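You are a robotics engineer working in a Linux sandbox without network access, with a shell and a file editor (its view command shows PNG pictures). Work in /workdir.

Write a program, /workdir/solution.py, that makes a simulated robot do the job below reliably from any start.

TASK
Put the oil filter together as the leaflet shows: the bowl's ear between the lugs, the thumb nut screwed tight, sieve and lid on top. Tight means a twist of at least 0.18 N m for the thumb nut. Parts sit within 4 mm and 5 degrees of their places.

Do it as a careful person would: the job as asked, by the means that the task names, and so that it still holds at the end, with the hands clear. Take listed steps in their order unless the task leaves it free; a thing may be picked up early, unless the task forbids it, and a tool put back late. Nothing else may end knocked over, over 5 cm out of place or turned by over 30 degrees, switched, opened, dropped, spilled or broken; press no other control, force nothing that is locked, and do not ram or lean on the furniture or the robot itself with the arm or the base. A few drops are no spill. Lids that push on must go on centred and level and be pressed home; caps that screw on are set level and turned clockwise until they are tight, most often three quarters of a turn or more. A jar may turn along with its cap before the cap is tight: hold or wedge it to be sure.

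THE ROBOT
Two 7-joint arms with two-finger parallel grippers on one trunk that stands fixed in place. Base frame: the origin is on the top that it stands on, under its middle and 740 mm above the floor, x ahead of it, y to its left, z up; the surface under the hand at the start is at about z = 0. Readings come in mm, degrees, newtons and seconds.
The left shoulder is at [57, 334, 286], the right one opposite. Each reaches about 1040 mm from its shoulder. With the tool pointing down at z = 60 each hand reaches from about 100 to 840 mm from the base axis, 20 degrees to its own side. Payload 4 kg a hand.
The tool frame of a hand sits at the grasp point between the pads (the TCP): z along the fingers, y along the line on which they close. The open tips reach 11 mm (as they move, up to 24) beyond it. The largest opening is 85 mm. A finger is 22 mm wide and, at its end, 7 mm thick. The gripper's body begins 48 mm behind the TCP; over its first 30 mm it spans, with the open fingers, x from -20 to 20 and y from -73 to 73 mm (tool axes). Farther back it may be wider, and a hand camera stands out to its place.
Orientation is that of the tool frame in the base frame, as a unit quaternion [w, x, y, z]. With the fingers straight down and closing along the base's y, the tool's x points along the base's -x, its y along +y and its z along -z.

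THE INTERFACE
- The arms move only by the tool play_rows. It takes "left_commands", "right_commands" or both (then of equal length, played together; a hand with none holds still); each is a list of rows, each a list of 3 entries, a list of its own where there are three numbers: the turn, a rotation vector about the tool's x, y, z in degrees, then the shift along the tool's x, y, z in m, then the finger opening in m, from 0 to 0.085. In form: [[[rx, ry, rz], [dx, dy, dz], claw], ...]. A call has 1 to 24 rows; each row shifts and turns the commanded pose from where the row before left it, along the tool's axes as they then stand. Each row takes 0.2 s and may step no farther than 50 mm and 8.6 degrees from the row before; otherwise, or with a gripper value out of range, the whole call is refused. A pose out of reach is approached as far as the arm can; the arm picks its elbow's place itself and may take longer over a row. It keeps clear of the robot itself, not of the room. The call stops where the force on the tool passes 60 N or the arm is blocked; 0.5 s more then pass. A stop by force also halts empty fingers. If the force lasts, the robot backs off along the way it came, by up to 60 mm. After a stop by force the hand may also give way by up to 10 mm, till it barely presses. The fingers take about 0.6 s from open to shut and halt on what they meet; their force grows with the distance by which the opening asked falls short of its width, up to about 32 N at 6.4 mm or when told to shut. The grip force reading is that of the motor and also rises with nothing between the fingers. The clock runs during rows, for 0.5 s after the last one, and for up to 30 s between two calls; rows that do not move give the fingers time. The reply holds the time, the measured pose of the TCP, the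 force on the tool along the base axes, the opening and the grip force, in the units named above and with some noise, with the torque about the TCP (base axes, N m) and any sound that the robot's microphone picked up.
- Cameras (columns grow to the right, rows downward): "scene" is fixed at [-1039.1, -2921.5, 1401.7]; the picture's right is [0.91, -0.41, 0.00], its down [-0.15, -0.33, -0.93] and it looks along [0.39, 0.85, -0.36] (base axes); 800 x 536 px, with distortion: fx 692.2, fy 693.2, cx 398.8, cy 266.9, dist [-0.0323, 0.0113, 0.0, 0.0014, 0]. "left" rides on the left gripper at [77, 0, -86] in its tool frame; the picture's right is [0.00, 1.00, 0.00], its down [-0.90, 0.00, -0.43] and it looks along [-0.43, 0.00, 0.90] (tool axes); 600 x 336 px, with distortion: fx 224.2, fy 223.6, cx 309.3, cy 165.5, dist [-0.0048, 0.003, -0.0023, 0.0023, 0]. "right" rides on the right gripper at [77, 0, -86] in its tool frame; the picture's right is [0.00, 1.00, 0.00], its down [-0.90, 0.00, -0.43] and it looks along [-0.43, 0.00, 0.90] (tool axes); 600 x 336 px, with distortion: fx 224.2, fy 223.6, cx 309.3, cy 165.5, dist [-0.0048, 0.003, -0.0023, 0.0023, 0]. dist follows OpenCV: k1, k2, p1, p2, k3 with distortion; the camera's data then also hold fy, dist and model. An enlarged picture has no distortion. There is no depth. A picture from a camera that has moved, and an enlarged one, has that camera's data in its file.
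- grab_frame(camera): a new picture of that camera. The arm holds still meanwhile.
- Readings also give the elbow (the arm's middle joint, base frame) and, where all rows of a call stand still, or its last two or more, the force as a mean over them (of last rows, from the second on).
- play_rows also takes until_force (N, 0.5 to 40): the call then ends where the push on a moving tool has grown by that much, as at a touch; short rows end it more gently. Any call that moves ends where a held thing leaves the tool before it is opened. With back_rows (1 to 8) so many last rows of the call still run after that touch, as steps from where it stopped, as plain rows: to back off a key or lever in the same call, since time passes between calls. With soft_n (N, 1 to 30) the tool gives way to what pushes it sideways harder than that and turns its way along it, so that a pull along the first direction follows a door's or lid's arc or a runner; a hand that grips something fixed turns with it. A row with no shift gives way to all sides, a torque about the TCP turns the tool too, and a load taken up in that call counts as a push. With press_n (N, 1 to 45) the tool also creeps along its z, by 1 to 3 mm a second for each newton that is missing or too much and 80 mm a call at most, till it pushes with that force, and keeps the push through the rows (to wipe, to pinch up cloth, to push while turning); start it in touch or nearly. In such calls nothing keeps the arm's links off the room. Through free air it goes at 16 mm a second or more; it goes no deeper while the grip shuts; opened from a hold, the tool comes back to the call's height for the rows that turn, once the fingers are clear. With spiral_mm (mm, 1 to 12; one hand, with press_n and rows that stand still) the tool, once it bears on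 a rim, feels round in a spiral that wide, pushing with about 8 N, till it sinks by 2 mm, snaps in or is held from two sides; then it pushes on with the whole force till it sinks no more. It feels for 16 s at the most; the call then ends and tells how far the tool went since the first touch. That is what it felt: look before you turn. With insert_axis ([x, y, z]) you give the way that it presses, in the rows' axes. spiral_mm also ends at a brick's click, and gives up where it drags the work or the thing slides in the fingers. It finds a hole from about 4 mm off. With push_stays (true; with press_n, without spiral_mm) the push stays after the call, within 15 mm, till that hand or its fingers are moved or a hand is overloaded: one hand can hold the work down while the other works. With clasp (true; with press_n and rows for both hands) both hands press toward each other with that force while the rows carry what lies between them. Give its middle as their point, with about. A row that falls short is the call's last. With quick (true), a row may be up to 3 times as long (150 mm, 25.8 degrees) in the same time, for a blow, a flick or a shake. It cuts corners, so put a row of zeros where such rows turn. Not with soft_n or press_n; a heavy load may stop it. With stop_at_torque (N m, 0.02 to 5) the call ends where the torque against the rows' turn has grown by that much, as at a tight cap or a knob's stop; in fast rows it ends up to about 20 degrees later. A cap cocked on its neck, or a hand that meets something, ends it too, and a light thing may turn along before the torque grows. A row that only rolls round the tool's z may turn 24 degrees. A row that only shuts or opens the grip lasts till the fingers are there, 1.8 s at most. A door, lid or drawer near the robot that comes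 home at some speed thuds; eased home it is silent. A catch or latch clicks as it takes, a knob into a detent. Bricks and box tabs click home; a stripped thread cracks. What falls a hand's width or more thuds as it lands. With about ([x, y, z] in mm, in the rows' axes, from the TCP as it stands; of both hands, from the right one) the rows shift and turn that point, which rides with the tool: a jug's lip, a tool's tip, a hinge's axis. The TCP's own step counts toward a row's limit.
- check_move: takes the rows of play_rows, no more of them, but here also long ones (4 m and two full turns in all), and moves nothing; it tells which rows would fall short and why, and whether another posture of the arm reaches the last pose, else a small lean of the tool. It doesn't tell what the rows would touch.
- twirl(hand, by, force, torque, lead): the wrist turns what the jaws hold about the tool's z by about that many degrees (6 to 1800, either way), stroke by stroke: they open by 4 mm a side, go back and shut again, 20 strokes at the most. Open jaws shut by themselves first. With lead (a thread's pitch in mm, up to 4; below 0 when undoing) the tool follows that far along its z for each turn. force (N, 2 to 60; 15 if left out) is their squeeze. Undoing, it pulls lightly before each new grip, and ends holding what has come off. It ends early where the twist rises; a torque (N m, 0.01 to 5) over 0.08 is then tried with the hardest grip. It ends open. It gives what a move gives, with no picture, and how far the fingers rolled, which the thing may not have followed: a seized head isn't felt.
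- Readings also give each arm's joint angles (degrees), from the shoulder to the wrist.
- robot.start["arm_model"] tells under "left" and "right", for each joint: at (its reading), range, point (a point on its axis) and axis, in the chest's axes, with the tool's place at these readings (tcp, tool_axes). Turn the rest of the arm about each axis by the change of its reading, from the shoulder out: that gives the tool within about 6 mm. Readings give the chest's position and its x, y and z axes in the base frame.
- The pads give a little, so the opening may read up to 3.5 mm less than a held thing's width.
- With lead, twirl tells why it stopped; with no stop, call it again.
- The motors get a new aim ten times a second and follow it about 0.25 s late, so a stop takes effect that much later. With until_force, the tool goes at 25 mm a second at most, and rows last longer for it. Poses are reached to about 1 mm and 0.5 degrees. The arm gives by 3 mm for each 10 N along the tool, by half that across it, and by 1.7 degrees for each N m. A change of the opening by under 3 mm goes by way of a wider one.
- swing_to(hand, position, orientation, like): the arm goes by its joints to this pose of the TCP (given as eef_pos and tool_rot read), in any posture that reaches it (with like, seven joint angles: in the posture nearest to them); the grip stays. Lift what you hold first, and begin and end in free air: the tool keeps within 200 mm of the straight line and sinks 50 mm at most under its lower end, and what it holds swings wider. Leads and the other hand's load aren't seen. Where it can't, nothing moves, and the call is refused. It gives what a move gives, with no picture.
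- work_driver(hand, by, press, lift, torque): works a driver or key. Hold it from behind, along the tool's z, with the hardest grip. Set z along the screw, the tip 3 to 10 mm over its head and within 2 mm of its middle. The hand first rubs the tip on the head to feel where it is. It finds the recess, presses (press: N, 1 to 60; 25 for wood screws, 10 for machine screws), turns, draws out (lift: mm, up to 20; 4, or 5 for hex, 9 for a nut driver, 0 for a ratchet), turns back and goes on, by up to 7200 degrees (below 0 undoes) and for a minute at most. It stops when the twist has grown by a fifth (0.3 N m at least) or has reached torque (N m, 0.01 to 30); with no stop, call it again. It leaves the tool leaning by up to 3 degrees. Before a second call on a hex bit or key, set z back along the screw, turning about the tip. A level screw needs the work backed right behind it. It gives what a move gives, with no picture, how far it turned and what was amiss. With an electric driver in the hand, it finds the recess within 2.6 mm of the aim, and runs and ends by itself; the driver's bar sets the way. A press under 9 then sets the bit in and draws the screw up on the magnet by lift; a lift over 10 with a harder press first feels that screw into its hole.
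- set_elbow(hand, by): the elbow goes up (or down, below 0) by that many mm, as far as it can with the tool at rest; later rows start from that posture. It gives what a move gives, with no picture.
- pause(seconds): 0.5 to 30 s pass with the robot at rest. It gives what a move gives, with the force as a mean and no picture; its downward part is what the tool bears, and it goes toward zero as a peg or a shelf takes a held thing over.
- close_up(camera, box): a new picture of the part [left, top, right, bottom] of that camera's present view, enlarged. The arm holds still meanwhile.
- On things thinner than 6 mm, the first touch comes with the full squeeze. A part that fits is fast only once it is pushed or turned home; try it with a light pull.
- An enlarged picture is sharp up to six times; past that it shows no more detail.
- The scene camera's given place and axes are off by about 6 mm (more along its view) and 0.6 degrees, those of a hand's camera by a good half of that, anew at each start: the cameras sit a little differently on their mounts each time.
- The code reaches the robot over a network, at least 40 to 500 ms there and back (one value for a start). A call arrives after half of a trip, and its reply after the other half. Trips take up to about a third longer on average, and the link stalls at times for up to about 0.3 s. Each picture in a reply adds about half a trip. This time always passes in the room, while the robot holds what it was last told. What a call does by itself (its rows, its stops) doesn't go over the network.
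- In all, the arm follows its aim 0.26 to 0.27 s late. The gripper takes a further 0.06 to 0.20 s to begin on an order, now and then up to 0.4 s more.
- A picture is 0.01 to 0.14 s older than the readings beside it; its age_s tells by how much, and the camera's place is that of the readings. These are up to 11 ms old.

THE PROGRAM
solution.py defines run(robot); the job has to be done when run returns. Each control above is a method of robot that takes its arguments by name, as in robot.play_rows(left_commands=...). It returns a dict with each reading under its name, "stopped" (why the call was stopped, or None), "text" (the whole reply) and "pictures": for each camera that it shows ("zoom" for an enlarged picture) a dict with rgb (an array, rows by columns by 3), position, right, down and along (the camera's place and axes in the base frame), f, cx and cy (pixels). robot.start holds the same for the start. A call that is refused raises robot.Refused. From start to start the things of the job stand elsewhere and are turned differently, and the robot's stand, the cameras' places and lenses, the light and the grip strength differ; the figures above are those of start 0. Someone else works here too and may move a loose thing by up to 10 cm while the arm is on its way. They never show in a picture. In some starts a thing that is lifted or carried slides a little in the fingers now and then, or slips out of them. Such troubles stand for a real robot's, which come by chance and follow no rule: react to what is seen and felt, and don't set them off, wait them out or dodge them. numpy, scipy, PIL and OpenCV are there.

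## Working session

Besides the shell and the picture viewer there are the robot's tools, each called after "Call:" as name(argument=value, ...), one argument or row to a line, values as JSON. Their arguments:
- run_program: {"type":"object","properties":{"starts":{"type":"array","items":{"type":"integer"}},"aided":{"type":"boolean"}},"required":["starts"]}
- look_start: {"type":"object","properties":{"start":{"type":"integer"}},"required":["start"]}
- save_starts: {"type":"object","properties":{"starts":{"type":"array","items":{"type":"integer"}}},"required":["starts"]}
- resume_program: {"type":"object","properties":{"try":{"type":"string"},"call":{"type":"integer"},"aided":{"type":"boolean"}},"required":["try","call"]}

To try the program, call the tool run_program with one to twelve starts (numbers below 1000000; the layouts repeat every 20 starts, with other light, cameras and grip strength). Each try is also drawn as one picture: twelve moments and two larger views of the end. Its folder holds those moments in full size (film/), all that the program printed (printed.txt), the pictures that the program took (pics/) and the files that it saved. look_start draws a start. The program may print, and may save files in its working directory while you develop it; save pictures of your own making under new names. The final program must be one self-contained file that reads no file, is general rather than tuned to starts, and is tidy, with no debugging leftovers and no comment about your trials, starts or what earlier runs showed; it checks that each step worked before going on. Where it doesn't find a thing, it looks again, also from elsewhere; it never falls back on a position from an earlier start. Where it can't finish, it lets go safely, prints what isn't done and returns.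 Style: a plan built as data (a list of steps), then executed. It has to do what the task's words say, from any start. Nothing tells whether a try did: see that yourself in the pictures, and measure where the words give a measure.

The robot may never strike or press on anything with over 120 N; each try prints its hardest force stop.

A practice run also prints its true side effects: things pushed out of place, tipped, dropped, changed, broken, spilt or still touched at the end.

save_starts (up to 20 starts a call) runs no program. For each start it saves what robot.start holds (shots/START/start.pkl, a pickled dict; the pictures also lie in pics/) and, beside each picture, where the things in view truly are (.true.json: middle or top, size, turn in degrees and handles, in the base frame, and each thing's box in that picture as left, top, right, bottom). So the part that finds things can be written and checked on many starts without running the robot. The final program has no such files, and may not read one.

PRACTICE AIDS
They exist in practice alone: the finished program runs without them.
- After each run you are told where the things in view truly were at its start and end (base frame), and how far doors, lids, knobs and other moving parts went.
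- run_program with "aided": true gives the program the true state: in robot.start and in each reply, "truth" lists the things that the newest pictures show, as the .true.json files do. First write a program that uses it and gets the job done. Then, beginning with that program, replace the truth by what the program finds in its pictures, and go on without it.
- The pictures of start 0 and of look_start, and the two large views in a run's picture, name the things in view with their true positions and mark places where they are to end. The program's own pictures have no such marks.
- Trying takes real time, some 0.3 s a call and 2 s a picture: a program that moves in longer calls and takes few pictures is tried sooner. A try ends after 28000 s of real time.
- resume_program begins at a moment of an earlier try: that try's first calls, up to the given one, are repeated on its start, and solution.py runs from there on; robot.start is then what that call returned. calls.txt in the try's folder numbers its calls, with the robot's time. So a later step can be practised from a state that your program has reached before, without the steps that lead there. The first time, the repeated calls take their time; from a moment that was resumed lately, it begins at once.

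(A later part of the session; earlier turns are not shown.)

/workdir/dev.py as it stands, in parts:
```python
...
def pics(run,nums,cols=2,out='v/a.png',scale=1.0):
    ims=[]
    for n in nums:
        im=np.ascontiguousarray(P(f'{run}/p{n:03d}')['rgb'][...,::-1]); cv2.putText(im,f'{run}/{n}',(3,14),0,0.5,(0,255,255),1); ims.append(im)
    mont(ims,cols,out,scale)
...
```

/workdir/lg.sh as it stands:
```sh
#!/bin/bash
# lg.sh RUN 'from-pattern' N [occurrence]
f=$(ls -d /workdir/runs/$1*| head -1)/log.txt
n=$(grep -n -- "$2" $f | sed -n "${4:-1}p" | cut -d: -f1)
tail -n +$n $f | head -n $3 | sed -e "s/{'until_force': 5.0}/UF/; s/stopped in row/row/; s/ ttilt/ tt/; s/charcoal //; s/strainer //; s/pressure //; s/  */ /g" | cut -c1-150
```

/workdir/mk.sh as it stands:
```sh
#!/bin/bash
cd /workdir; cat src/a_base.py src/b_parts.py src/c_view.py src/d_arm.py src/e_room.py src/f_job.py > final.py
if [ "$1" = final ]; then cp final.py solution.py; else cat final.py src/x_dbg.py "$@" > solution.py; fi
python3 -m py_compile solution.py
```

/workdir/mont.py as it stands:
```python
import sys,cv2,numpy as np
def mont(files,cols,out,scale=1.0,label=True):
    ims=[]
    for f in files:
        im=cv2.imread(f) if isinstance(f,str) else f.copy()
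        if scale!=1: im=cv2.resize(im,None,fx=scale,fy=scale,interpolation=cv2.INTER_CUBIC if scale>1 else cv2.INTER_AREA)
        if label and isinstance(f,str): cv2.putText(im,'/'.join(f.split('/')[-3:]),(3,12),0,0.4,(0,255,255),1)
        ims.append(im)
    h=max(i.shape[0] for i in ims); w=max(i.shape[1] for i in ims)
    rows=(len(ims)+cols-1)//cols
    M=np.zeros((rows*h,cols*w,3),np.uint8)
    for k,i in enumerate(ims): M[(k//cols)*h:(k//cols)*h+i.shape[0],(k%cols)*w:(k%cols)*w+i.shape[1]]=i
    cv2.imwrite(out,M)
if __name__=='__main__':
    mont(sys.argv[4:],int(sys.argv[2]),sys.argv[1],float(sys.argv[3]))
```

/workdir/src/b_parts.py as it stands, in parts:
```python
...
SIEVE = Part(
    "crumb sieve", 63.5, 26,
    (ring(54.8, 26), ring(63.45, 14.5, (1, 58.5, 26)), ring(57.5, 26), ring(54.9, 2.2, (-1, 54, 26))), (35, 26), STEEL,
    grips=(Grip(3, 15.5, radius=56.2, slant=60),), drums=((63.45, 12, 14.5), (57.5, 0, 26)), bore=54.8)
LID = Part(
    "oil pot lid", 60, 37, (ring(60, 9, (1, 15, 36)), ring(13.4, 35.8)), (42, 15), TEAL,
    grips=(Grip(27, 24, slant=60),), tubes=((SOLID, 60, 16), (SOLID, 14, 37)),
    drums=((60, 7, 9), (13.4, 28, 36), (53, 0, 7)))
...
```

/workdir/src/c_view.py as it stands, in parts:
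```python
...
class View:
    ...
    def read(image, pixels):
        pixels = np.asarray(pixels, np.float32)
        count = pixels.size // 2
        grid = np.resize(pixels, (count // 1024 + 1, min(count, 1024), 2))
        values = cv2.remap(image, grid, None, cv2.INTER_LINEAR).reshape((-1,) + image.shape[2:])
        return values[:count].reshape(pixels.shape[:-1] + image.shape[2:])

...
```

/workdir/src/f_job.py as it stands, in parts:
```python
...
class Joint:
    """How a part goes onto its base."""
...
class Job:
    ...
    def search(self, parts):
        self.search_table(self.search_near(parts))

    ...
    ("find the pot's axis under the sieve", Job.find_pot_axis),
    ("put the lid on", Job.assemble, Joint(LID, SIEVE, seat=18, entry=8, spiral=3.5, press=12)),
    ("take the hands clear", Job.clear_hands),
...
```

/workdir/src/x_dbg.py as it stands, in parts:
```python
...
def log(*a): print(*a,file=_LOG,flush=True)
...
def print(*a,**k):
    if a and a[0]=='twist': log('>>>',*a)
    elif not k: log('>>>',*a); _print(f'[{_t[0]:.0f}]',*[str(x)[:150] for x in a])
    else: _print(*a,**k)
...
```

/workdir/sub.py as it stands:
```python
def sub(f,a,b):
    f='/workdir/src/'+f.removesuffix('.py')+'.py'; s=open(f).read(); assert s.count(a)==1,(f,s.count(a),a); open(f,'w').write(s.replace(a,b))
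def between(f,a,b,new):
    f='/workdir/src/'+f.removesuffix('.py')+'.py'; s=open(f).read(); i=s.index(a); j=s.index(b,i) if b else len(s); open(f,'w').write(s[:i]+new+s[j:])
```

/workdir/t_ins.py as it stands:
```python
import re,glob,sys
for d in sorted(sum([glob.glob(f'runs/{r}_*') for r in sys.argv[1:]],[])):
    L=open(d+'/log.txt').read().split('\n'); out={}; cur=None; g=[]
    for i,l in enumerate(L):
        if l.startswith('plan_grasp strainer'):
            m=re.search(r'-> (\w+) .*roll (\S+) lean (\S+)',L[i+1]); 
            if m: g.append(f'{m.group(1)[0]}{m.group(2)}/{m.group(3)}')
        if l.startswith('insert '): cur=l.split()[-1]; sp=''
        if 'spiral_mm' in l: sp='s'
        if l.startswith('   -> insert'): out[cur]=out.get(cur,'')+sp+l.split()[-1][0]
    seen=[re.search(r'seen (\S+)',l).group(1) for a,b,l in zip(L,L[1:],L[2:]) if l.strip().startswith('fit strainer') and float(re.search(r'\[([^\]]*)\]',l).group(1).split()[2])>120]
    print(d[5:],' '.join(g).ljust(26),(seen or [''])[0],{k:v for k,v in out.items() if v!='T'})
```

```bash
cd /workdir; for r in 033_start218 033_start219; do ./lg.sh $r '^line_up crumb' 26; done; python3 t_ins.py 031 032
```

```text
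line_up crumb sieve 
 #287 l play 7 t=687.9 [384.6 186.3 191. ] roll 3 lean 0.7 w 3.9 F [-0.1 -0.4 -0.8] T [ 0.04 -0.05 0.01] J [ 19 15 -6 113 1 52 -3] dE 15 
 miss [0. 1.8 0.2] [ 0. 0.2 -0.2]
 #288 l play 5 UF t=689.8 [385.3 184.1 171.4] roll 3 lean 0.5 w 3.9 F [-0.3 0.6 -0.5] T [0.02 0.01 0.02] J [ 19 17 -5 115 2 48 -4] dE 13 
 miss [ 0.7 -0.4 0.6] [ 0.1 -0.1 0.2]
 #289 l close_up
 fit crumb sieve [364.34 131.74 131.47] tilt 0.1 spin -20.84 sup 0.80 seen 0.57 err [-1.6 -0.3 -1.5] tt 0 tyaw -128.0
 #290 l play 1 t=692.0 [384.3 184. 171.4] roll 3 lean 0.5 w 3.9 F [ 0.4 -0.1 -0.4] T [ 0.02 -0.02 0.02] J [ 19 17 -6 115 2 48 -4] dE 16 
 miss [-0.4 -0.9 0.1] [0.2 0.1 0.2]
 #291 l play 1 UF t=693.0 [384.8 186. 171.2] roll 2 lean 0.9 w 3.9 F [ 0. 0.3 -1.3] T [ 0.08 0.01 -0.02] J [ 18 17 -6 115 1 48 -3] dE 15 
 miss [ 0.1 1.1 -0.1] [-0.3 0.2 -0.3]
 #292 l play 1 UF t=694.0 [384.4 185.1 171.6] roll 3 lean 0.4 w 3.9 F [-0.6 -0.2 -0.5] T [ 0.03 -0.03 -0.03] J [ 19 17 -5 115 2 48 -4] dE 14 
 miss [-0.3 0.2 0.3] [ 0.2 -0.3 0. ]
insert crumb sieve 
 #293 l play 14 UF t=697.1 [384.3 184.4 159.6] roll 3 lean 0.7 w 3.9 F [-0.5 -0.6 0.5] T [-0.06 0.01 -0.04] J [ 19 18 -6 116 2 45 -4] dE 14 STOP row 1
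 #294 l play 3 {'press_n': 8, 'spiral_mm': 3.5} t=714.5 [386.8 188.4 152.6] roll 2 lean 1.4 w 3.9 F [-0.8 0.8 8. ] T [ 0.07 0.02 -0.05] J [ 17 19 -6 1
 text ["left joints allow a turn about the tool's z of: [250.0, -250.0]", 'the left tool went since the first touch: [2.0, 3.8, -5.6]']
 -> insert True
 #295 l play 1 UF t=715.5 [386.5 186.5 152.7] roll 2 lean 1.2 w 3.9 F [0.3 3.4 7.2] T [ 0.17 -0.05 -0.02] J [ 18 19 -6 116 1 45 -2] dE 16 
 miss [ 0.8 1.4 -0.9] [ 0.2 -0. 0.1]
 #296 l play 1 UF t=716.5 [385.7 185.2 152.8] roll 2 lean 1.2 w 3.9 F [-0.5 3. 4.4] T [ 0.14 -0.02 -0.06] J [ 18 19 -6 116 1 45 -3] dE 13 
 miss [-0. 0.1 -0.8] [ 0.2 -0. -0. ]
 #297 l play 1 t=718.7 [385.8 185.1 152.9] roll 2 lean 1.1 w 10.9 F [-0.2 -0.1 0.5] T [ 0.03 0. -0.02] J [ 18 19 -6 116 1 45 -3] dE 14 
 #298 l play 4 t=720.4 [383.7 184.1 195.1] roll 2 lean 1.7 w 10.9 F [0.1 0. 0.5] T [ 0. -0.04 -0.01] J [ 17 15 -6 112 0 53 -2] dE 17 
 miss [-2.1 -1. -2.8] [-0.5 0.2 0. ]
sits crumb sieve
line_up crumb sieve 
 #284 l play 12 t=630.6 [226.3 154. 188.8] roll -28 lean 1.2 w 3.9 F [ 0.2 -0.5 -0.6] T [ 0.02 -0.03 0. ] J [ 32 2 -13 130 -1 49 30] dE 8 
 miss [-0.3 0.4 -0.8] [0.1 0.4 0.5]
 #285 l play 4 UF t=632.0 [226.9 153.7 170.2] roll -28 lean 1.0 w 3.9 F [ 0. -0.1 -0.3] T [-0.02 -0.02 -0.01] J [ 32 4 -14 132 0 44 30] dE 9 
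 miss [0.3 0.1 0.6] [-0. 0. 0.1]
 #286 l close_up
 fit crumb sieve [174.21 138.78 132.28] tilt 0.3 spin -75.11 sup 0.85 seen 0.58 err [ 1.2 -0.2 0.3] tt 0 tyaw 179.0
 #287 l play 1 t=633.8 [225.6 153. 168.2] roll -29 lean 1.0 w 3.9 F [-0.6 -0.5 -0.6] T [ 0.01 -0.05 0. ] J [ 32 4 -14 133 0 43 30] dE 12 
 miss [-0.2 -0.6 -0.4] [-0.3 -0.4 -0.5]
insert crumb sieve 
 #288 l play 14 UF t=636.6 [226.6 153.1 157.2] roll -28 lean 1.2 w 4.1 F [3.3 0.7 0.6] T [-0.01 0.06 -0.03] J [ 32 6 -14 134 0 41 29] dE 14 STOP row 1
 #289 l play 3 {'press_n': 8, 'spiral_mm': 3.5} t=654.3 [229. 150.8 152.7] roll -28 lean 0.7 w 4.1 F [-0.2 2.6 6.6] T [ 0.07 -0.05 -0.03] J [ 33 7 -14
 text ["left joints allow a turn about the tool's z of: [250.0, -210.0]", 'the left tool went since the first touch: [1.9, -2.4, -1.4]']
 -> insert True
 #290 l play 1 t=656.3 [228.9 150.8 152.8] roll -28 lean 0.6 w 11.0 F [0.2 0.5 0.6] T [ 0.01 -0.03 0.03] J [ 33 7 -14 134 2 40 27] dE 17 
 #291 l play 3 t=657.6 [229.2 149.9 194.7] roll -28 lean 1.2 w 11.0 F [-0.2 0.5 -0.9] T [0.01 0.04 0.01] J [ 31 2 -14 129 -1 50 30] dE 9 
 miss [ 0.3 -0.9 -3.1] [-0.2 0.6 -0. ]
sits crumb sieve
study crumb sieve
 #292 l play 1 t=659.1 [229.1 149.9 194.5] roll -28 lean 1.2 w 84.8 F [1. 0. 0.2] T [-0.02 0. 0.02] J [ 31 2 -14 129 -1 50 30] dE 9 
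 #293 l play 11 t=662.0 [185. 188.6 309.6] roll -56 lean 14.8 w 84.8 F [-0.2 -0.8 -0.8] T [0.05 0. 0.04] J [ 24 -20 0 124 -15 75 84] dE 5 
 miss [-0.4 1.5 -0.9] [ 0.2 -0. 0. ]
 #294 l close_up
 fit crumb sieve [175.34 136.31 113.73] tilt 0.6 spin 164.82 sup 0.80 seen 1.00 err [-0.5 0.4 -0.3] tt 0 tyaw 179.0
 fit crumb sieve [175.38 136.34 113.81] tilt 0.0 spin 164.82 sup 0.81 seen 1.00 err [-0.6 0.3 -0.2] tt 0 tyaw 179.0
 -> sits True
031_start194 l16/0                      0.48 {}
031_start195 l-9/0                      0.46 {}
031_start196 l18/0                      0.50 {}
031_start197 l21/0                      0.49 {}
031_start198 l3/10                      0.42 {'bowl': 'FFT'}
031_start199 l64/10                     0.41 {'sieve': 'sTT'}
031_start200 l57/0                      0.48 {'bowl': 'FFT'}
031_start201 l10/0                      0.47 {}
031_start202 l91/10                     0.37 {'bowl': 'FFT'}
031_start203 l54/10                     0.44 {}
031_start204 l17/0                      0.49 {}
031_start205 l-1/20                     0.24 {}
032_start206 l31/0                      0.49 {'bowl': 'FFT'}
032_start207 l-9/10 l-38/20 l-25/10     0.41 {'bowl': 'FFFFFFFFFFT'}
032_start208 l42/20 l28/20 l73/20 l-15/20 0.25 {'bowl': 'FFFFFFT'}
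032_start209 l8/10                      0.42 {}
032_start210 l-132/0                    0.48 {'sieve': 'sT'}
032_start211 r17/10 l-90/10             0.43 {}
032_start212 l7/0 l-31/0                0.47 {'bowl': 'FFFFFT'}
032_start213 l-14/10                    0.43 {}
032_start214 l16/0 l16/0                0.51 {}
032_start215 l-9/0                      0.50 {}
032_start216 l18/0                      0.47 {}
032_start217 l21/0                      0.48 {}
```

```bash
cd /workdir; python3 - <<'EOF'
from sub import *
sub('f_job',"Joint(LID, SIEVE, seat=18, entry=8,","Joint(LID, SIEVE, seat=19.2, entry=7,")
EOF
cat > t_end.py <<'EOF'
"""end offsets from the tool's reply pasted on stdin, or from result files"""
import re,sys,glob,numpy as np
print(glob.glob('runs/033_start223/*.txt'))
EOF
python3 t_end.py; ./mk.sh
```

```text
['runs/033_start223/log.txt', 'runs/033_start223/calls.txt', 'runs/033_start223/printed.txt']
```

Call:
run_program(
  starts=[224,225,226,227,228,229,230,231,232,233,247,248],
)

```text
start 224: the program ran to its end; ended at 707 s after 338 calls; force stops 0; side effects: none; picture: runs/034_start224/film.png
truly, at the start (base frame, mm): oil pot middle [332.0, 263.0, 56.0], turned -173.0 degrees; strainer bowl middle [289.0, 539.0, 49.0], turned 26.0 degrees; felt disc middle [228.0, 97.0, 12.0], turned -88.0 degrees; charcoal cartridge middle [270.0, -246.0, 11.0], turned 84.0 degrees; pressure plate middle [485.0, -185.0, 11.0], turned 24.0 degrees; crumb sieve middle [442.0, 515.0, 21.0], turned -96.0 degrees; oil pot lid middle [345.0, 24.0, 27.0], turned -90.0 degrees; thumb nut middle [490.0, -51.0, 17.0], turned 33.0 degrees; beige prep board middle [365.0, -31.0, 7.0], turned -90.0 degrees; oil filter leaflet middle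 [630.0, 234.0, 133.0], turned -90.0 degrees; grey prep board middle [354.0, 524.0, 4.0], turned -96.0 degrees
truly, at the end (base frame, mm): oil pot middle [332.0, 264.0, 56.0], turned -174.0 degrees; strainer bowl middle [331.0, 264.0, 85.0], turned -174.0 degrees; felt disc middle [344.0, 265.0, 52.0], turned -53.0 degrees; charcoal cartridge middle [344.0, 265.0, 67.0], turned 50.0 degrees; crumb sieve middle [345.0, 267.0, 127.0], turned -133.0 degrees; oil pot lid middle [344.0, 267.0, 152.0], turned -54.0 degrees; thumb nut middle [345.0, 266.0, 100.0], turned -166.0 degrees; grey prep board middle [354.0, 524.0, 4.0], turned -96.0 degrees
[588] The nut was tightened to 0.33 N m.
[707] The oil filter is put together.

start 225: the program ran to its end; ended at 998 s after 456 calls; force stops 0; side effects: none; picture: runs/034_start225/film.png
truly, at the start (base frame, mm): oil pot middle [345.0, 184.0, 56.0], turned -103.0 degrees; strainer bowl middle [225.0, 430.0, 49.0], turned 34.0 degrees; felt disc middle [418.0, -49.0, 12.0], turned 2.0 degrees; charcoal cartridge middle [551.0, -95.0, 11.0], turned 1.0 degrees; pressure plate middle [377.0, -270.0, 7.0], turned -178.0 degrees; crumb sieve middle [379.0, 427.0, 21.0], turned -88.0 degrees; oil pot lid middle [295.0, -26.0, 27.0], turned -90.0 degrees; thumb nut middle [447.0, -161.0, 17.0], turned -90.0 degrees; oil filter leaflet middle [580.0, 184.0, 133.0], turned -90.0 degrees; beige prep board middle [315.0, -81.0, 7.0], turned -90.0 degrees; grey prep board middle [291.0, 425.0, 4.0], turned -88.0 degrees
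truly, at the end (base frame, mm): oil pot middle [345.0, 184.0, 56.0], turned -103.0 degrees; strainer bowl middle [346.0, 182.0, 85.0], turned -104.0 degrees; felt disc middle [349.0, 196.0, 52.0], turned 16.0 degrees; charcoal cartridge middle [349.0, 196.0, 67.0], turned 25.0 degrees; crumb sieve middle [349.0, 195.0, 127.0], turned -132.0 degrees; oil pot lid middle [348.0, 195.0, 152.0], turned -59.0 degrees; thumb nut middle [349.0, 195.0, 100.0], turned 49.0 degrees; grey prep board middle [291.0, 425.0, 4.0], turned -88.0 degrees
[183] find the other parts: can't find the crumb sieve
[264] set the bowl in the pot, its ear between the lugs: the strainer bowl has left the fingers
[495] put the pressure plate on the stud: the pressure plate has left the fingers
[595] start the thumb nut on the stud: the fingers missed the thumb nut
[855] The nut was tightened to 0.33 N m.
[998] The oil filter is put together.

start 226: the program ran to its end; ended at 821 s after 356 calls; force stops 0; side effects: none; picture: runs/034_start226/film.png
truly, at the start (base frame, mm): oil pot middle [256.0, 259.0, 56.0], turned 178.0 degrees; strainer bowl middle [278.0, 533.0, 49.0], turned 28.0 degrees; felt disc middle [469.0, -231.0, 4.0], turned 46.0 degrees; charcoal cartridge middle [124.0, 1.0, 11.0], turned -18.0 degrees; pressure plate middle [371.0, -171.0, 12.0], turned -140.0 degrees; crumb sieve middle [432.0, 515.0, 21.0], turned -94.0 degrees; oil pot lid middle [326.0, 22.0, 27.0], turned -62.0 degrees; thumb nut middle [501.0, -48.0, 17.0], turned 26.0 degrees; beige prep board middle [365.0, -31.0, 7.0], turned -90.0 degrees; oil filter leaflet middle [630.0, 234.0, 133.0], turned -90.0 degrees
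truly, at the end (base frame, mm): oil pot middle [256.0, 260.0, 56.0], turned 178.0 degrees; strainer bowl middle [254.0, 259.0, 85.0], turned 176.0 degrees; charcoal cartridge middle [266.0, 258.0, 67.0], turned -36.0 degrees; pressure plate middle [267.0, 258.0, 84.0], turned -98.0 degrees; crumb sieve middle [267.0, 259.0, 127.0], turned -149.0 degrees; oil pot lid middle [268.0, 259.0, 152.0], turned -33.0 degrees; thumb nut middle [267.0, 258.0, 100.0], turned -170.0 degrees; grey prep board middle [344.0, 521.0, 4.0], turned -94.0 degrees
[193] set the bowl in the pot, its ear between the lugs: the strainer bowl has left the fingers
[657] The nut was tightened to 0.34 N m.
[691] set the sieve on the bowl: the crumb sieve has left the fingers
[821] The oil filter is put together.

start 227: the program ran to its end; ended at 788 s after 333 calls; force stops 0; side effects: none; picture: runs/034_start227/film.png
truly, at the start (base frame, mm): oil pot middle [370.0, 136.0, 56.0], turned -163.0 degrees; strainer bowl middle [238.0, 357.0, 49.0], turned -156.0 degrees; felt disc middle [224.0, -171.0, 12.0], turned 113.0 degrees; charcoal cartridge middle [627.0, -235.0, 11.0], turned 97.0 degrees; pressure plate middle [397.0, -176.0, 15.0], turned -178.0 degrees; crumb sieve middle [428.0, 370.0, 21.0], turned -96.0 degrees; oil pot lid middle [345.0, -76.0, 27.0], turned -90.0 degrees; thumb nut middle [504.0, -226.0, 17.0], turned 31.0 degrees; beige prep board middle [365.0, -131.0, 7.0], turned -90.0 degrees; oil filter leaflet middle [630.0, 134.0, 133.0], turned -90.0 degrees; grey prep board middle [341.0, 380.0, 4.0], turned -96.0 degrees
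truly, at the end (base frame, mm): oil pot middle [371.0, 136.0, 56.0], turned -163.0 degrees; strainer bowl middle [370.0, 137.0, 85.0], turned -163.0 degrees; felt disc middle [383.0, 140.0, 52.0], turned 129.0 degrees; charcoal cartridge middle [383.0, 140.0, 67.0], turned 144.0 degrees; pressure plate middle [383.0, 140.0, 84.0], turned -141.0 degrees; crumb sieve middle [382.0, 141.0, 127.0], turned -138.0 degrees; oil pot lid middle [384.0, 141.0, 152.0], turned -73.0 degrees; thumb nut middle [383.0, 140.0, 100.0], turned 111.0 degrees; grey prep board middle [341.0, 380.0, 4.0], turned -96.0 degrees
[633] The nut was tightened to 0.39 N m.
[787] The oil filter is put together.

start 228: the program ran to its end; ended at 820 s after 388 calls; force stops 0; side effects: none; picture: runs/034_start228/film.png
truly, at the start (base frame, mm): oil pot middle [227.0, 238.0, 56.0], turned -4.0 degrees; strainer bowl middle [174.0, 462.0, 49.0], turned 172.0 degrees; felt disc middle [103.0, 60.0, 12.0], turned -132.0 degrees; charcoal cartridge middle [301.0, -89.0, 19.0], turned -52.0 degrees; pressure plate middle [312.0, -233.0, 7.0], turned -34.0 degrees; crumb sieve middle [342.0, 515.0, 21.0], turned -88.0 degrees; oil pot lid middle [245.0, 24.0, 27.0], turned -90.0 degrees; thumb nut middle [406.0, -92.0, 17.0], turned -104.0 degrees; oil filter leaflet middle [530.0, 234.0, 133.0], turned -90.0 degrees; beige prep board middle [265.0, -31.0, 7.0], turned -90.0 degrees; grey prep board middle [254.0, 511.0, 4.0], turned -88.0 degrees
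truly, at the end (base frame, mm): oil pot middle [228.0, 238.0, 56.0], turned -4.0 degrees; strainer bowl middle [231.0, 239.0, 85.0], turned -5.0 degrees; charcoal cartridge middle [217.0, 240.0, 67.0], turned -73.0 degrees; pressure plate middle [218.0, 240.0, 84.0], turned 20.0 degrees; crumb sieve middle [218.0, 240.0, 127.0], turned -109.0 degrees; oil pot lid middle [217.0, 239.0, 152.0], turned -60.0 degrees; thumb nut middle [217.0, 240.0, 100.0], turned -2.0 degrees; grey prep board middle [254.0, 511.0, 4.0], turned -88.0 degrees
[200] set the bowl in the pot, its ear between the lugs: the strainer bowl doesn't sit right in the fingers
[655] The nut was tightened to 0.37 N m.
[691] set the sieve on the bowl: the crumb sieve has left the fingers
[820] The oil filter is put together.

start 229: the program ran to its end; ended at 718 s after 324 calls; force stops 0; side effects: none; picture: runs/034_start229/film.png
truly, at the start (base frame, mm): oil pot middle [254.0, 234.0, 56.0], turned -96.0 degrees; strainer bowl middle [196.0, 495.0, 49.0], turned 32.0 degrees; felt disc middle [119.0, -128.0, 12.0], turned -167.0 degrees; charcoal cartridge middle [484.0, -68.0, 11.0], turned 6.0 degrees; pressure plate middle [104.0, 81.0, 15.0], turned -6.0 degrees; crumb sieve middle [351.0, 488.0, 21.0], turned -90.0 degrees; oil pot lid middle [238.0, 28.0, 27.0], turned -91.0 degrees; thumb nut middle [369.0, -55.0, 17.0], turned 54.0 degrees; oil filter leaflet middle [530.0, 234.0, 133.0], turned -90.0 degrees; grey prep board middle [263.0, 488.0, 4.0], turned -90.0 degrees; beige prep board middle [257.0, -28.0, 7.0], turned -91.0 degrees
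truly, at the end (base frame, mm): oil pot middle [255.0, 235.0, 56.0], turned -97.0 degrees; strainer bowl middle [255.0, 235.0, 85.0], turned -98.0 degrees; felt disc middle [256.0, 249.0, 52.0], turned -177.0 degrees; charcoal cartridge middle [257.0, 248.0, 67.0], turned 42.0 degrees; pressure plate middle [256.0, 248.0, 84.0], turned -14.0 degrees; crumb sieve middle [257.0, 247.0, 127.0], turned -112.0 degrees; oil pot lid middle [255.0, 246.0, 152.0], turned -52.0 degrees; thumb nut middle [256.0, 248.0, 100.0], turned -142.0 degrees; grey prep board middle [263.0, 488.0, 4.0], turned -90.0 degrees
[596] The nut was tightened to 0.31 N m.
[718] The oil filter is put together.

start 230: the program ran to its end; ended at 794 s after 369 calls; force stops 0; side effects: none; picture: runs/034_start230/film.png
truly, at the start (base frame, mm): oil pot middle [301.0, 238.0, 56.0], turned 116.0 degrees; strainer bowl middle [299.0, 531.0, 49.0], turned -89.0 degrees; felt disc middle [66.0, -108.0, 4.0], turned 98.0 degrees; charcoal cartridge middle [641.0, -173.0, 11.0], turned -117.0 degrees; pressure plate middle [229.0, 58.0, 15.0], turned -175.0 degrees; crumb sieve middle [445.0, 521.0, 21.0], turned -92.0 degrees; oil pot lid middle [345.0, 24.0, 27.0], turned -90.0 degrees; thumb nut middle [496.0, -52.0, 17.0], turned 88.0 degrees; beige prep board middle [365.0, -31.0, 7.0], turned -90.0 degrees; oil filter leaflet middle [630.0, 234.0, 133.0], turned -90.0 degrees; grey prep board middle [357.0, 524.0, 4.0], turned -92.0 degrees
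truly, at the end (base frame, mm): oil pot middle [301.0, 238.0, 56.0], turned 116.0 degrees; strainer bowl middle [300.0, 239.0, 85.0], turned 115.0 degrees; pressure plate middle [305.0, 227.0, 84.0], turned -134.0 degrees; crumb sieve middle [306.0, 228.0, 127.0], turned -143.0 degrees; oil pot lid middle [307.0, 229.0, 152.0], turned -64.0 degrees; grey prep board middle [357.0, 524.0, 4.0], turned -92.0 degrees
[172] set the bowl in the pot, its ear between the lugs: the fingers missed the strainer bowl
[667] The nut was tightened to 0.43 N m.
[794] The oil filter is put together.

start 231: the program ran to its end; ended at 754 s after 332 calls; force stops 0; side effects: none; picture: runs/034_start231/film.png
truly, at the start (base frame, mm): oil pot middle [172.0, 156.0, 56.0], turned 178.0 degrees; strainer bowl middle [262.0, 360.0, 49.0], turned 94.0 degrees; felt disc middle [198.0, -228.0, 10.0], turned 162.0 degrees; charcoal cartridge middle [329.0, 90.0, 11.0], turned 0.0 degrees; pressure plate middle [231.0, -117.0, 15.0], turned 170.0 degrees; crumb sieve middle [435.0, 372.0, 21.0], turned -86.0 degrees; oil pot lid middle [345.0, -76.0, 27.0], turned -90.0 degrees; thumb nut middle [497.0, -211.0, 17.0], turned -90.0 degrees; oil filter leaflet middle [630.0, 134.0, 133.0], turned -90.0 degrees; beige prep board middle [365.0, -131.0, 7.0], turned -90.0 degrees; grey prep board middle [348.0, 366.0, 4.0], turned -86.0 degrees
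truly, at the end (base frame, mm): oil pot middle [173.0, 157.0, 56.0], turned 177.0 degrees; strainer bowl middle [170.0, 157.0, 85.0], turned 177.0 degrees; felt disc middle [183.0, 156.0, 52.0], turned 146.0 degrees; charcoal cartridge middle [183.0, 156.0, 67.0], turned -20.0 degrees; pressure plate middle [183.0, 157.0, 84.0], turned -163.0 degrees; crumb sieve middle [184.0, 157.0, 127.0], turned -177.0 degrees; oil pot lid middle [185.0, 157.0, 152.0], turned -63.0 degrees; thumb nut middle [183.0, 157.0, 100.0], turned 93.0 degrees
[176] set the bowl in the pot, its ear between the lugs: the fingers met something beside the strainer bowl
[623] The nut was tightened to 0.32 N m.
[754] The oil filter is put together.

start 232: the program ran to its end; ended at 676 s after 335 calls; force stops 0; side effects: none; picture: runs/034_start232/film.png
truly, at the start (base frame, mm): oil pot middle [312.0, 162.0, 56.0], turned -15.0 degrees; strainer bowl middle [296.0, 433.0, 49.0], turned 32.0 degrees; felt disc middle [360.0, -264.0, 11.0], turned -170.0 degrees; charcoal cartridge middle [109.0, -63.0, 11.0], turned -153.0 degrees; pressure plate middle [506.0, -310.0, 7.0], turned -147.0 degrees; crumb sieve middle [450.0, 426.0, 21.0], turned -90.0 degrees; oil pot lid middle [331.0, -75.0, 27.0], turned 36.0 degrees; thumb nut middle [515.0, -196.0, 17.0], turned -14.0 degrees; oil filter leaflet middle [630.0, 134.0, 133.0], turned -90.0 degrees; beige prep board middle [365.0, -131.0, 7.0], turned -90.0 degrees; grey prep board middle [362.0, 426.0, 4.0], turned -90.0 degrees
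truly, at the end (base frame, mm): oil pot middle [312.0, 162.0, 56.0], turned -16.0 degrees; strainer bowl middle [315.0, 162.0, 85.0], turned -17.0 degrees; crumb sieve middle [302.0, 166.0, 127.0], turned -135.0 degrees; oil pot lid middle [301.0, 167.0, 152.0], turned 51.0 degrees; thumb nut middle [302.0, 166.0, 100.0], turned -161.0 degrees; grey prep board middle [362.0, 426.0, 4.0], turned -90.0 degrees
[552] The nut was tightened to 0.31 N m.
[676] The oil filter is put together.

start 233: the program ran to its end; ended at 772 s after 359 calls; force stops 0; side effects: none; picture: runs/034_start233/film.png
truly, at the start (base frame, mm): oil pot middle [365.0, 184.0, 56.0], turned -90.0 degrees; strainer bowl middle [247.0, 439.0, 49.0], turned -163.0 degrees; felt disc middle [415.0, -276.0, 4.0], turned -163.0 degrees; charcoal cartridge middle [462.0, -103.0, 19.0], turned 178.0 degrees; pressure plate middle [499.0, -252.0, 7.0], turned 177.0 degrees; crumb sieve middle [436.0, 452.0, 21.0], turned -96.0 degrees; oil pot lid middle [345.0, -26.0, 27.0], turned -90.0 degrees; thumb nut middle [497.0, -161.0, 17.0], turned -90.0 degrees; oil filter leaflet middle [630.0, 184.0, 133.0], turned -90.0 degrees; beige prep board middle [365.0, -81.0, 7.0], turned -90.0 degrees
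truly, at the end (base frame, mm): oil pot middle [365.0, 184.0, 56.0], turned -90.0 degrees; strainer bowl middle [364.0, 183.0, 85.0], turned -91.0 degrees; crumb sieve middle [364.0, 196.0, 127.0], turned -139.0 degrees; oil pot lid middle [365.0, 196.0, 152.0], turned -60.0 degrees; grey prep board middle [348.0, 461.0, 4.0], turned -96.0 degrees
[317] put the cartridge on the stud: the charcoal cartridge is no longer where it was
[647] The nut was tightened to 0.34 N m.
[772] The oil filter is put together.

start 247: the program ran to its end; ended at 669 s after 322 calls; force stops 0; side effects: none; picture: runs/034_start247/film.png
truly, at the start (base frame, mm): oil pot middle [370.0, 136.0, 56.0], turned -163.0 degrees; strainer bowl middle [238.0, 357.0, 49.0], turned -156.0 degrees; felt disc middle [224.0, -171.0, 12.0], turned 113.0 degrees; charcoal cartridge middle [627.0, -235.0, 11.0], turned 97.0 degrees; pressure plate middle [397.0, -176.0, 15.0], turned -178.0 degrees; crumb sieve middle [428.0, 370.0, 21.0], turned -96.0 degrees; oil pot lid middle [345.0, -76.0, 27.0], turned -90.0 degrees; thumb nut middle [504.0, -226.0, 17.0], turned 31.0 degrees; oil filter leaflet middle [630.0, 134.0, 133.0], turned -90.0 degrees; beige prep board middle [365.0, -131.0, 7.0], turned -90.0 degrees; grey prep board middle [341.0, 380.0, 4.0], turned -96.0 degrees
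truly, at the end (base frame, mm): oil pot middle [371.0, 136.0, 56.0], turned -163.0 degrees; strainer bowl middle [370.0, 136.0, 85.0], turned -164.0 degrees; charcoal cartridge middle [384.0, 141.0, 67.0], turned 146.0 degrees; pressure plate middle [383.0, 141.0, 84.0], turned -141.0 degrees; crumb sieve middle [383.0, 141.0, 127.0], turned -139.0 degrees; oil pot lid middle [382.0, 140.0, 152.0], turned -73.0 degrees; thumb nut middle [383.0, 140.0, 100.0], turned -180.0 degrees
[542] The nut was tightened to 0.42 N m.
[669] The oil filter is put together.

start 248: the program ran to its end; ended at 828 s after 398 calls; force stops 0; side effects: none; picture: runs/034_start248/film.png
truly, at the start (base frame, mm): oil pot middle [227.0, 238.0, 56.0], turned -4.0 degrees; strainer bowl middle [173.0, 462.0, 49.0], turned 172.0 degrees; felt disc middle [103.0, 60.0, 12.0], turned -132.0 degrees; charcoal cartridge middle [301.0, -89.0, 19.0], turned -52.0 degrees; pressure plate middle [312.0, -233.0, 7.0], turned -34.0 degrees; crumb sieve middle [342.0, 515.0, 21.0], turned -87.0 degrees; oil pot lid middle [245.0, 24.0, 27.0], turned -90.0 degrees; thumb nut middle [406.0, -92.0, 17.0], turned -104.0 degrees; beige prep board middle [265.0, -31.0, 7.0], turned -90.0 degrees; oil filter leaflet middle [530.0, 234.0, 133.0], turned -90.0 degrees; grey prep board middle [254.0, 512.0, 4.0], turned -87.0 degrees
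truly, at the end (base frame, mm): oil pot middle [227.0, 238.0, 56.0], turned -4.0 degrees; strainer bowl middle [229.0, 239.0, 85.0], turned -5.0 degrees; felt disc middle [217.0, 239.0, 52.0], turned 155.0 degrees; charcoal cartridge middle [217.0, 241.0, 67.0], turned -30.0 degrees; pressure plate middle [216.0, 240.0, 84.0], turned 19.0 degrees; crumb sieve middle [216.0, 240.0, 127.0], turned 135.0 degrees; oil pot lid middle [215.0, 239.0, 152.0], turned -64.0 degrees; thumb nut middle [216.0, 240.0, 100.0], turned 60.0 degrees; grey prep board middle [254.0, 511.0, 4.0], turned -87.0 degrees
[298] put the felt disc on the stud: the fingers missed the felt disc
[688] The nut was tightened to 0.31 N m.
[828] The oil filter is put together.
```

```bash
cd /workdir; python3 t_ins.py 034; for d in runs/034_*; do echo -n "$d "; grep -E -- '-> axis' $d/log.txt | cut -c1-40; done; grep -n -E '^(search|study|>>>)|fit crumb' runs/034_start225/log.txt | head -30
```

```text
034_start224 l17/0                      0.47 {}
034_start225 l-1/20 l-3/0               0.25 {}
034_start226 l31/0 r107/0               0.49 {}
034_start227 l-9/10                     0.42 {'disc': 'FT'}
034_start228 l42/20 l29/20              0.30 {'bowl': 'FT'}
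034_start229 l8/10                      0.43 {}
034_start230 l-132/0 l-22/0             0.49 {'bowl': 'FT'}
034_start231 r17/10 l-76/10             0.41 {}
034_start232 l7/0                       0.49 {}
034_start233 l-14/10                    0.42 {}
034_start247 l-9/10                     0.41 {}
034_start248 l42/20                     0.26 {'bowl': 'FFFFFT'}
runs/034_start224    -> axis [-1.77 -0.25] true None
runs/034_start225    -> axis [-1.84  0.3 ] true None
runs/034_start226    -> axis [1.5  0.37] true None
runs/034_start227    -> axis [ 0.33 -0.93] true None
runs/034_start228    -> axis [-1.43 -0.79] true None
runs/034_start229    -> axis [-1.06 -0.2 ] true None
runs/034_start230    -> axis [0.68 1.15] true None
runs/034_start231    -> axis [ 0.81 -0.31] true None
runs/034_start232    -> axis [-0.83 -0.71] true None
runs/034_start233    -> axis [ 0.87 -0.36] true None
runs/034_start247    -> axis [-0.86 -1.14] true None
runs/034_start248    -> axis [ 0.07 -0.71] true None
102:      fit crumb sieve [198.22 461.81   7.32] tilt 2.5 spin -0.02 sup 0.38 seen 0.65 
116:      fit crumb sieve [199.15 426.96  12.13] tilt 1.3 spin 0.01 sup 0.28 seen 1.00 
135:      fit crumb sieve [209.29 446.46  17.42] tilt 7.2 spin 0.09 sup 0.31 seen 0.99 
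142:>>> find the other parts: can't find the crumb sieve
155:      fit crumb sieve [379.53 427.27   6.92] tilt 0.3 spin 0.00 sup 0.82 seen 1.00 
156:      fit crumb sieve [379.56 427.68   6.42] tilt 0.0 spin -0.00 sup 0.80 seen 1.00 
186:study strainer bowl
230:>>> set the bowl in the pot, its ear between the lugs: the strainer bowl has left the fingers
271:study strainer bowl
327:study strainer bowl
338:study felt disc
401:study strainer bowl
413:study charcoal cartridge
480:study strainer bowl
490:study pressure plate
517:>>> put the pressure plate on the stud: the pressure plate has left the fingers
541:study pressure plate
597:study strainer bowl
607:study thumb nut
628:>>> start the thumb nut on the stud: the fingers missed the thumb nut
652:study thumb nut
719:study strainer bowl
729:study strainer bowl
834:>>> The nut was tightened to 0.33 N m.
842:study crumb sieve
846:      fit crumb sieve [379.58 427.66   7.66] tilt 0.0 spin 0.00 sup 0.86 seen 1.00 
847:      fit crumb sieve [379.58 427.66   7.66] tilt 0.0 spin -0.00 sup 0.86 seen 1.00 
853:      fit crumb sieve [379.73 427.2    7.45] tilt 0.3 spin -0.00 sup 0.78 seen 0.91 
854:      fit crumb sieve [379.67 427.08   7.33] tilt 0.0 spin -0.00 sup 0.77 seen 0.91 
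866:      fit crumb sieve [379.47 427.93  28.3 ] tilt 0.5 spin 0.09 sup 0.76 seen 0.58 
```

```bash
cd /workdir; sed -n 72,160p runs/034_start225/log.txt | grep -v -E 'miss| play ' | cut -c1-140; python3 - <<'EOF'
exec(open('/workdir/dev.py').read())
import re
L=open('/workdir/runs/034_start225/log.txt').read().split('\n')[72:160]
n=[int(re.search(r'#(\d+)',l).group(1)) for l in L if 'l grab_frame' in l]; print(n)
pics('034_start225',n[:8])
EOF
```

```text
      fit oil pot lid [291.18 -27.82   6.5 ] tilt 0.5 spin -0.00 sup 0.91 seen 1.00 
      mount (array([ 0.7 ,  4.19,  0.18, -0.05,  0.21,  0.27]), np.float64(0.20516754087285582))
      fit oil pot lid [295.56 -26.29   8.09] tilt 0.2 spin -0.00 sup 0.91 seen 1.00 
      fit oil pot lid [295.56 -26.3    8.11] tilt 0.0 spin 0.00 sup 0.91 seen 1.00 
  #38 r set_ 0 {'hand': 'right', 'by': 300} t=103.5 [321.6 -29.1 205.7] roll 123 lean 0.3 w 85.2 F [0.4 0.7 0.3] T [-0.01 -0.03  0.02] J [ 3
        text ['right hand out of reach, approached as far as the arm can: row 1']
  #41 r grab_frame
  #42 r close_up
      fit oil pot [348.36 194.17  -0.08] tilt 0.1 spin -0.00 sup 0.77 seen 0.74 
      fit oil pot [348.49 194.15  -0.05] tilt 0.0 spin -0.00 sup 0.77 seen 0.74 
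  #43 r close_up
      fit strainer bowl [389.19 373.19  -6.8 ] tilt 4.4 spin -0.05 sup 0.56 seen 0.73 
  #44 r close_up
      fit thumb nut [ 449.13 -161.43   10.89] tilt 6.6 spin -14.81 sup 0.84 seen 1.00 
  #45 r close_up
      fit charcoal cartridge [551.37 -94.88  -0.6 ] tilt 0.3 spin -0.00 sup 0.85 seen 1.00 
      fit charcoal cartridge [551.34 -94.9   -0.76] tilt 0.0 spin -0.00 sup 0.85 seen 1.00 
  #46 r close_up
      fit felt disc [418.24 -49.38   7.32] tilt 1.5 spin -0.01 sup 0.98 seen 1.00 
      fit felt disc [418.34 -49.1    6.57] tilt 0.0 spin 0.00 sup 0.97 seen 1.00 
  #47 r close_up
      fit pressure plate [ 377.22 -271.16   -1.62] tilt 0.1 spin 2.02 sup 0.96 seen 0.85 
      fit pressure plate [ 377.21 -271.16   -1.64] tilt 0.0 spin 1.99 sup 0.96 seen 0.85 
  #49 r grab_frame
  #50 r close_up
      fit crumb sieve [198.22 461.81   7.32] tilt 2.5 spin -0.02 sup 0.38 seen 0.65 
  #52 l set_ 0 {'hand': 'left', 'by': 300} t=132.5 [229.7 600.2 379.9] roll 3 lean 0.3 w 85.1 F [0.4 0.1 0. ] T [ 0.04  0.01 -0.01] J [ 33 -
        text ['left hand out of reach, approached as far as the arm can: row 1']
  #54 l grab_frame
  #55 l set_ 0 {'hand': 'left', 'by': 300} t=138.4 [398.3 380.2 338.8] roll -9 lean 25.0 w 85.1 F [-0.9 -0.6 -0.2] T [-0.02  0.02 -0.01] J [
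        text ['left hand out of reach, approached as far as the arm can: row 1']
  #57 l grab_frame
  #58 l close_up
      fit crumb sieve [199.15 426.96  12.13] tilt 1.3 spin 0.01 sup 0.28 seen 1.00 
  #62 r grab_frame
  #64 r grab_frame
  #66 r grab_frame
  #69 l grab_frame
  #70 l close_up
      fit crumb sieve [209.29 446.46  17.42] tilt 7.2 spin 0.09 sup 0.31 seen 0.99 
  #72 l grab_frame
  #74 l grab_frame
>>> find the other parts: can't find the crumb sieve
let_go
  #77 l grab_frame
  #78 l close_up
      fit oil pot [346.5  194.11   0.05] tilt 1.2 spin -0.00 sup 0.70 seen 1.00 
      fit oil pot [348.08 194.9    0.  ] tilt 0.0 spin -0.00 sup 0.68 seen 1.00 
  #79 l close_up
      fit strainer bowl [366.65 382.9   -2.22] tilt 10.1 spin 0.18 sup 0.40 seen 0.92 
  #80 l close_up
      fit crumb sieve [379.53 427.27   6.92] tilt 0.3 spin 0.00 sup 0.82 seen 1.00 
      fit crumb sieve [379.56 427.68   6.42] tilt 0.0 spin -0.00 sup 0.80 seen 1.00 
  #82 l grab_frame
  #83 l close_up
[54, 57, 69, 72, 74, 77, 82]
```

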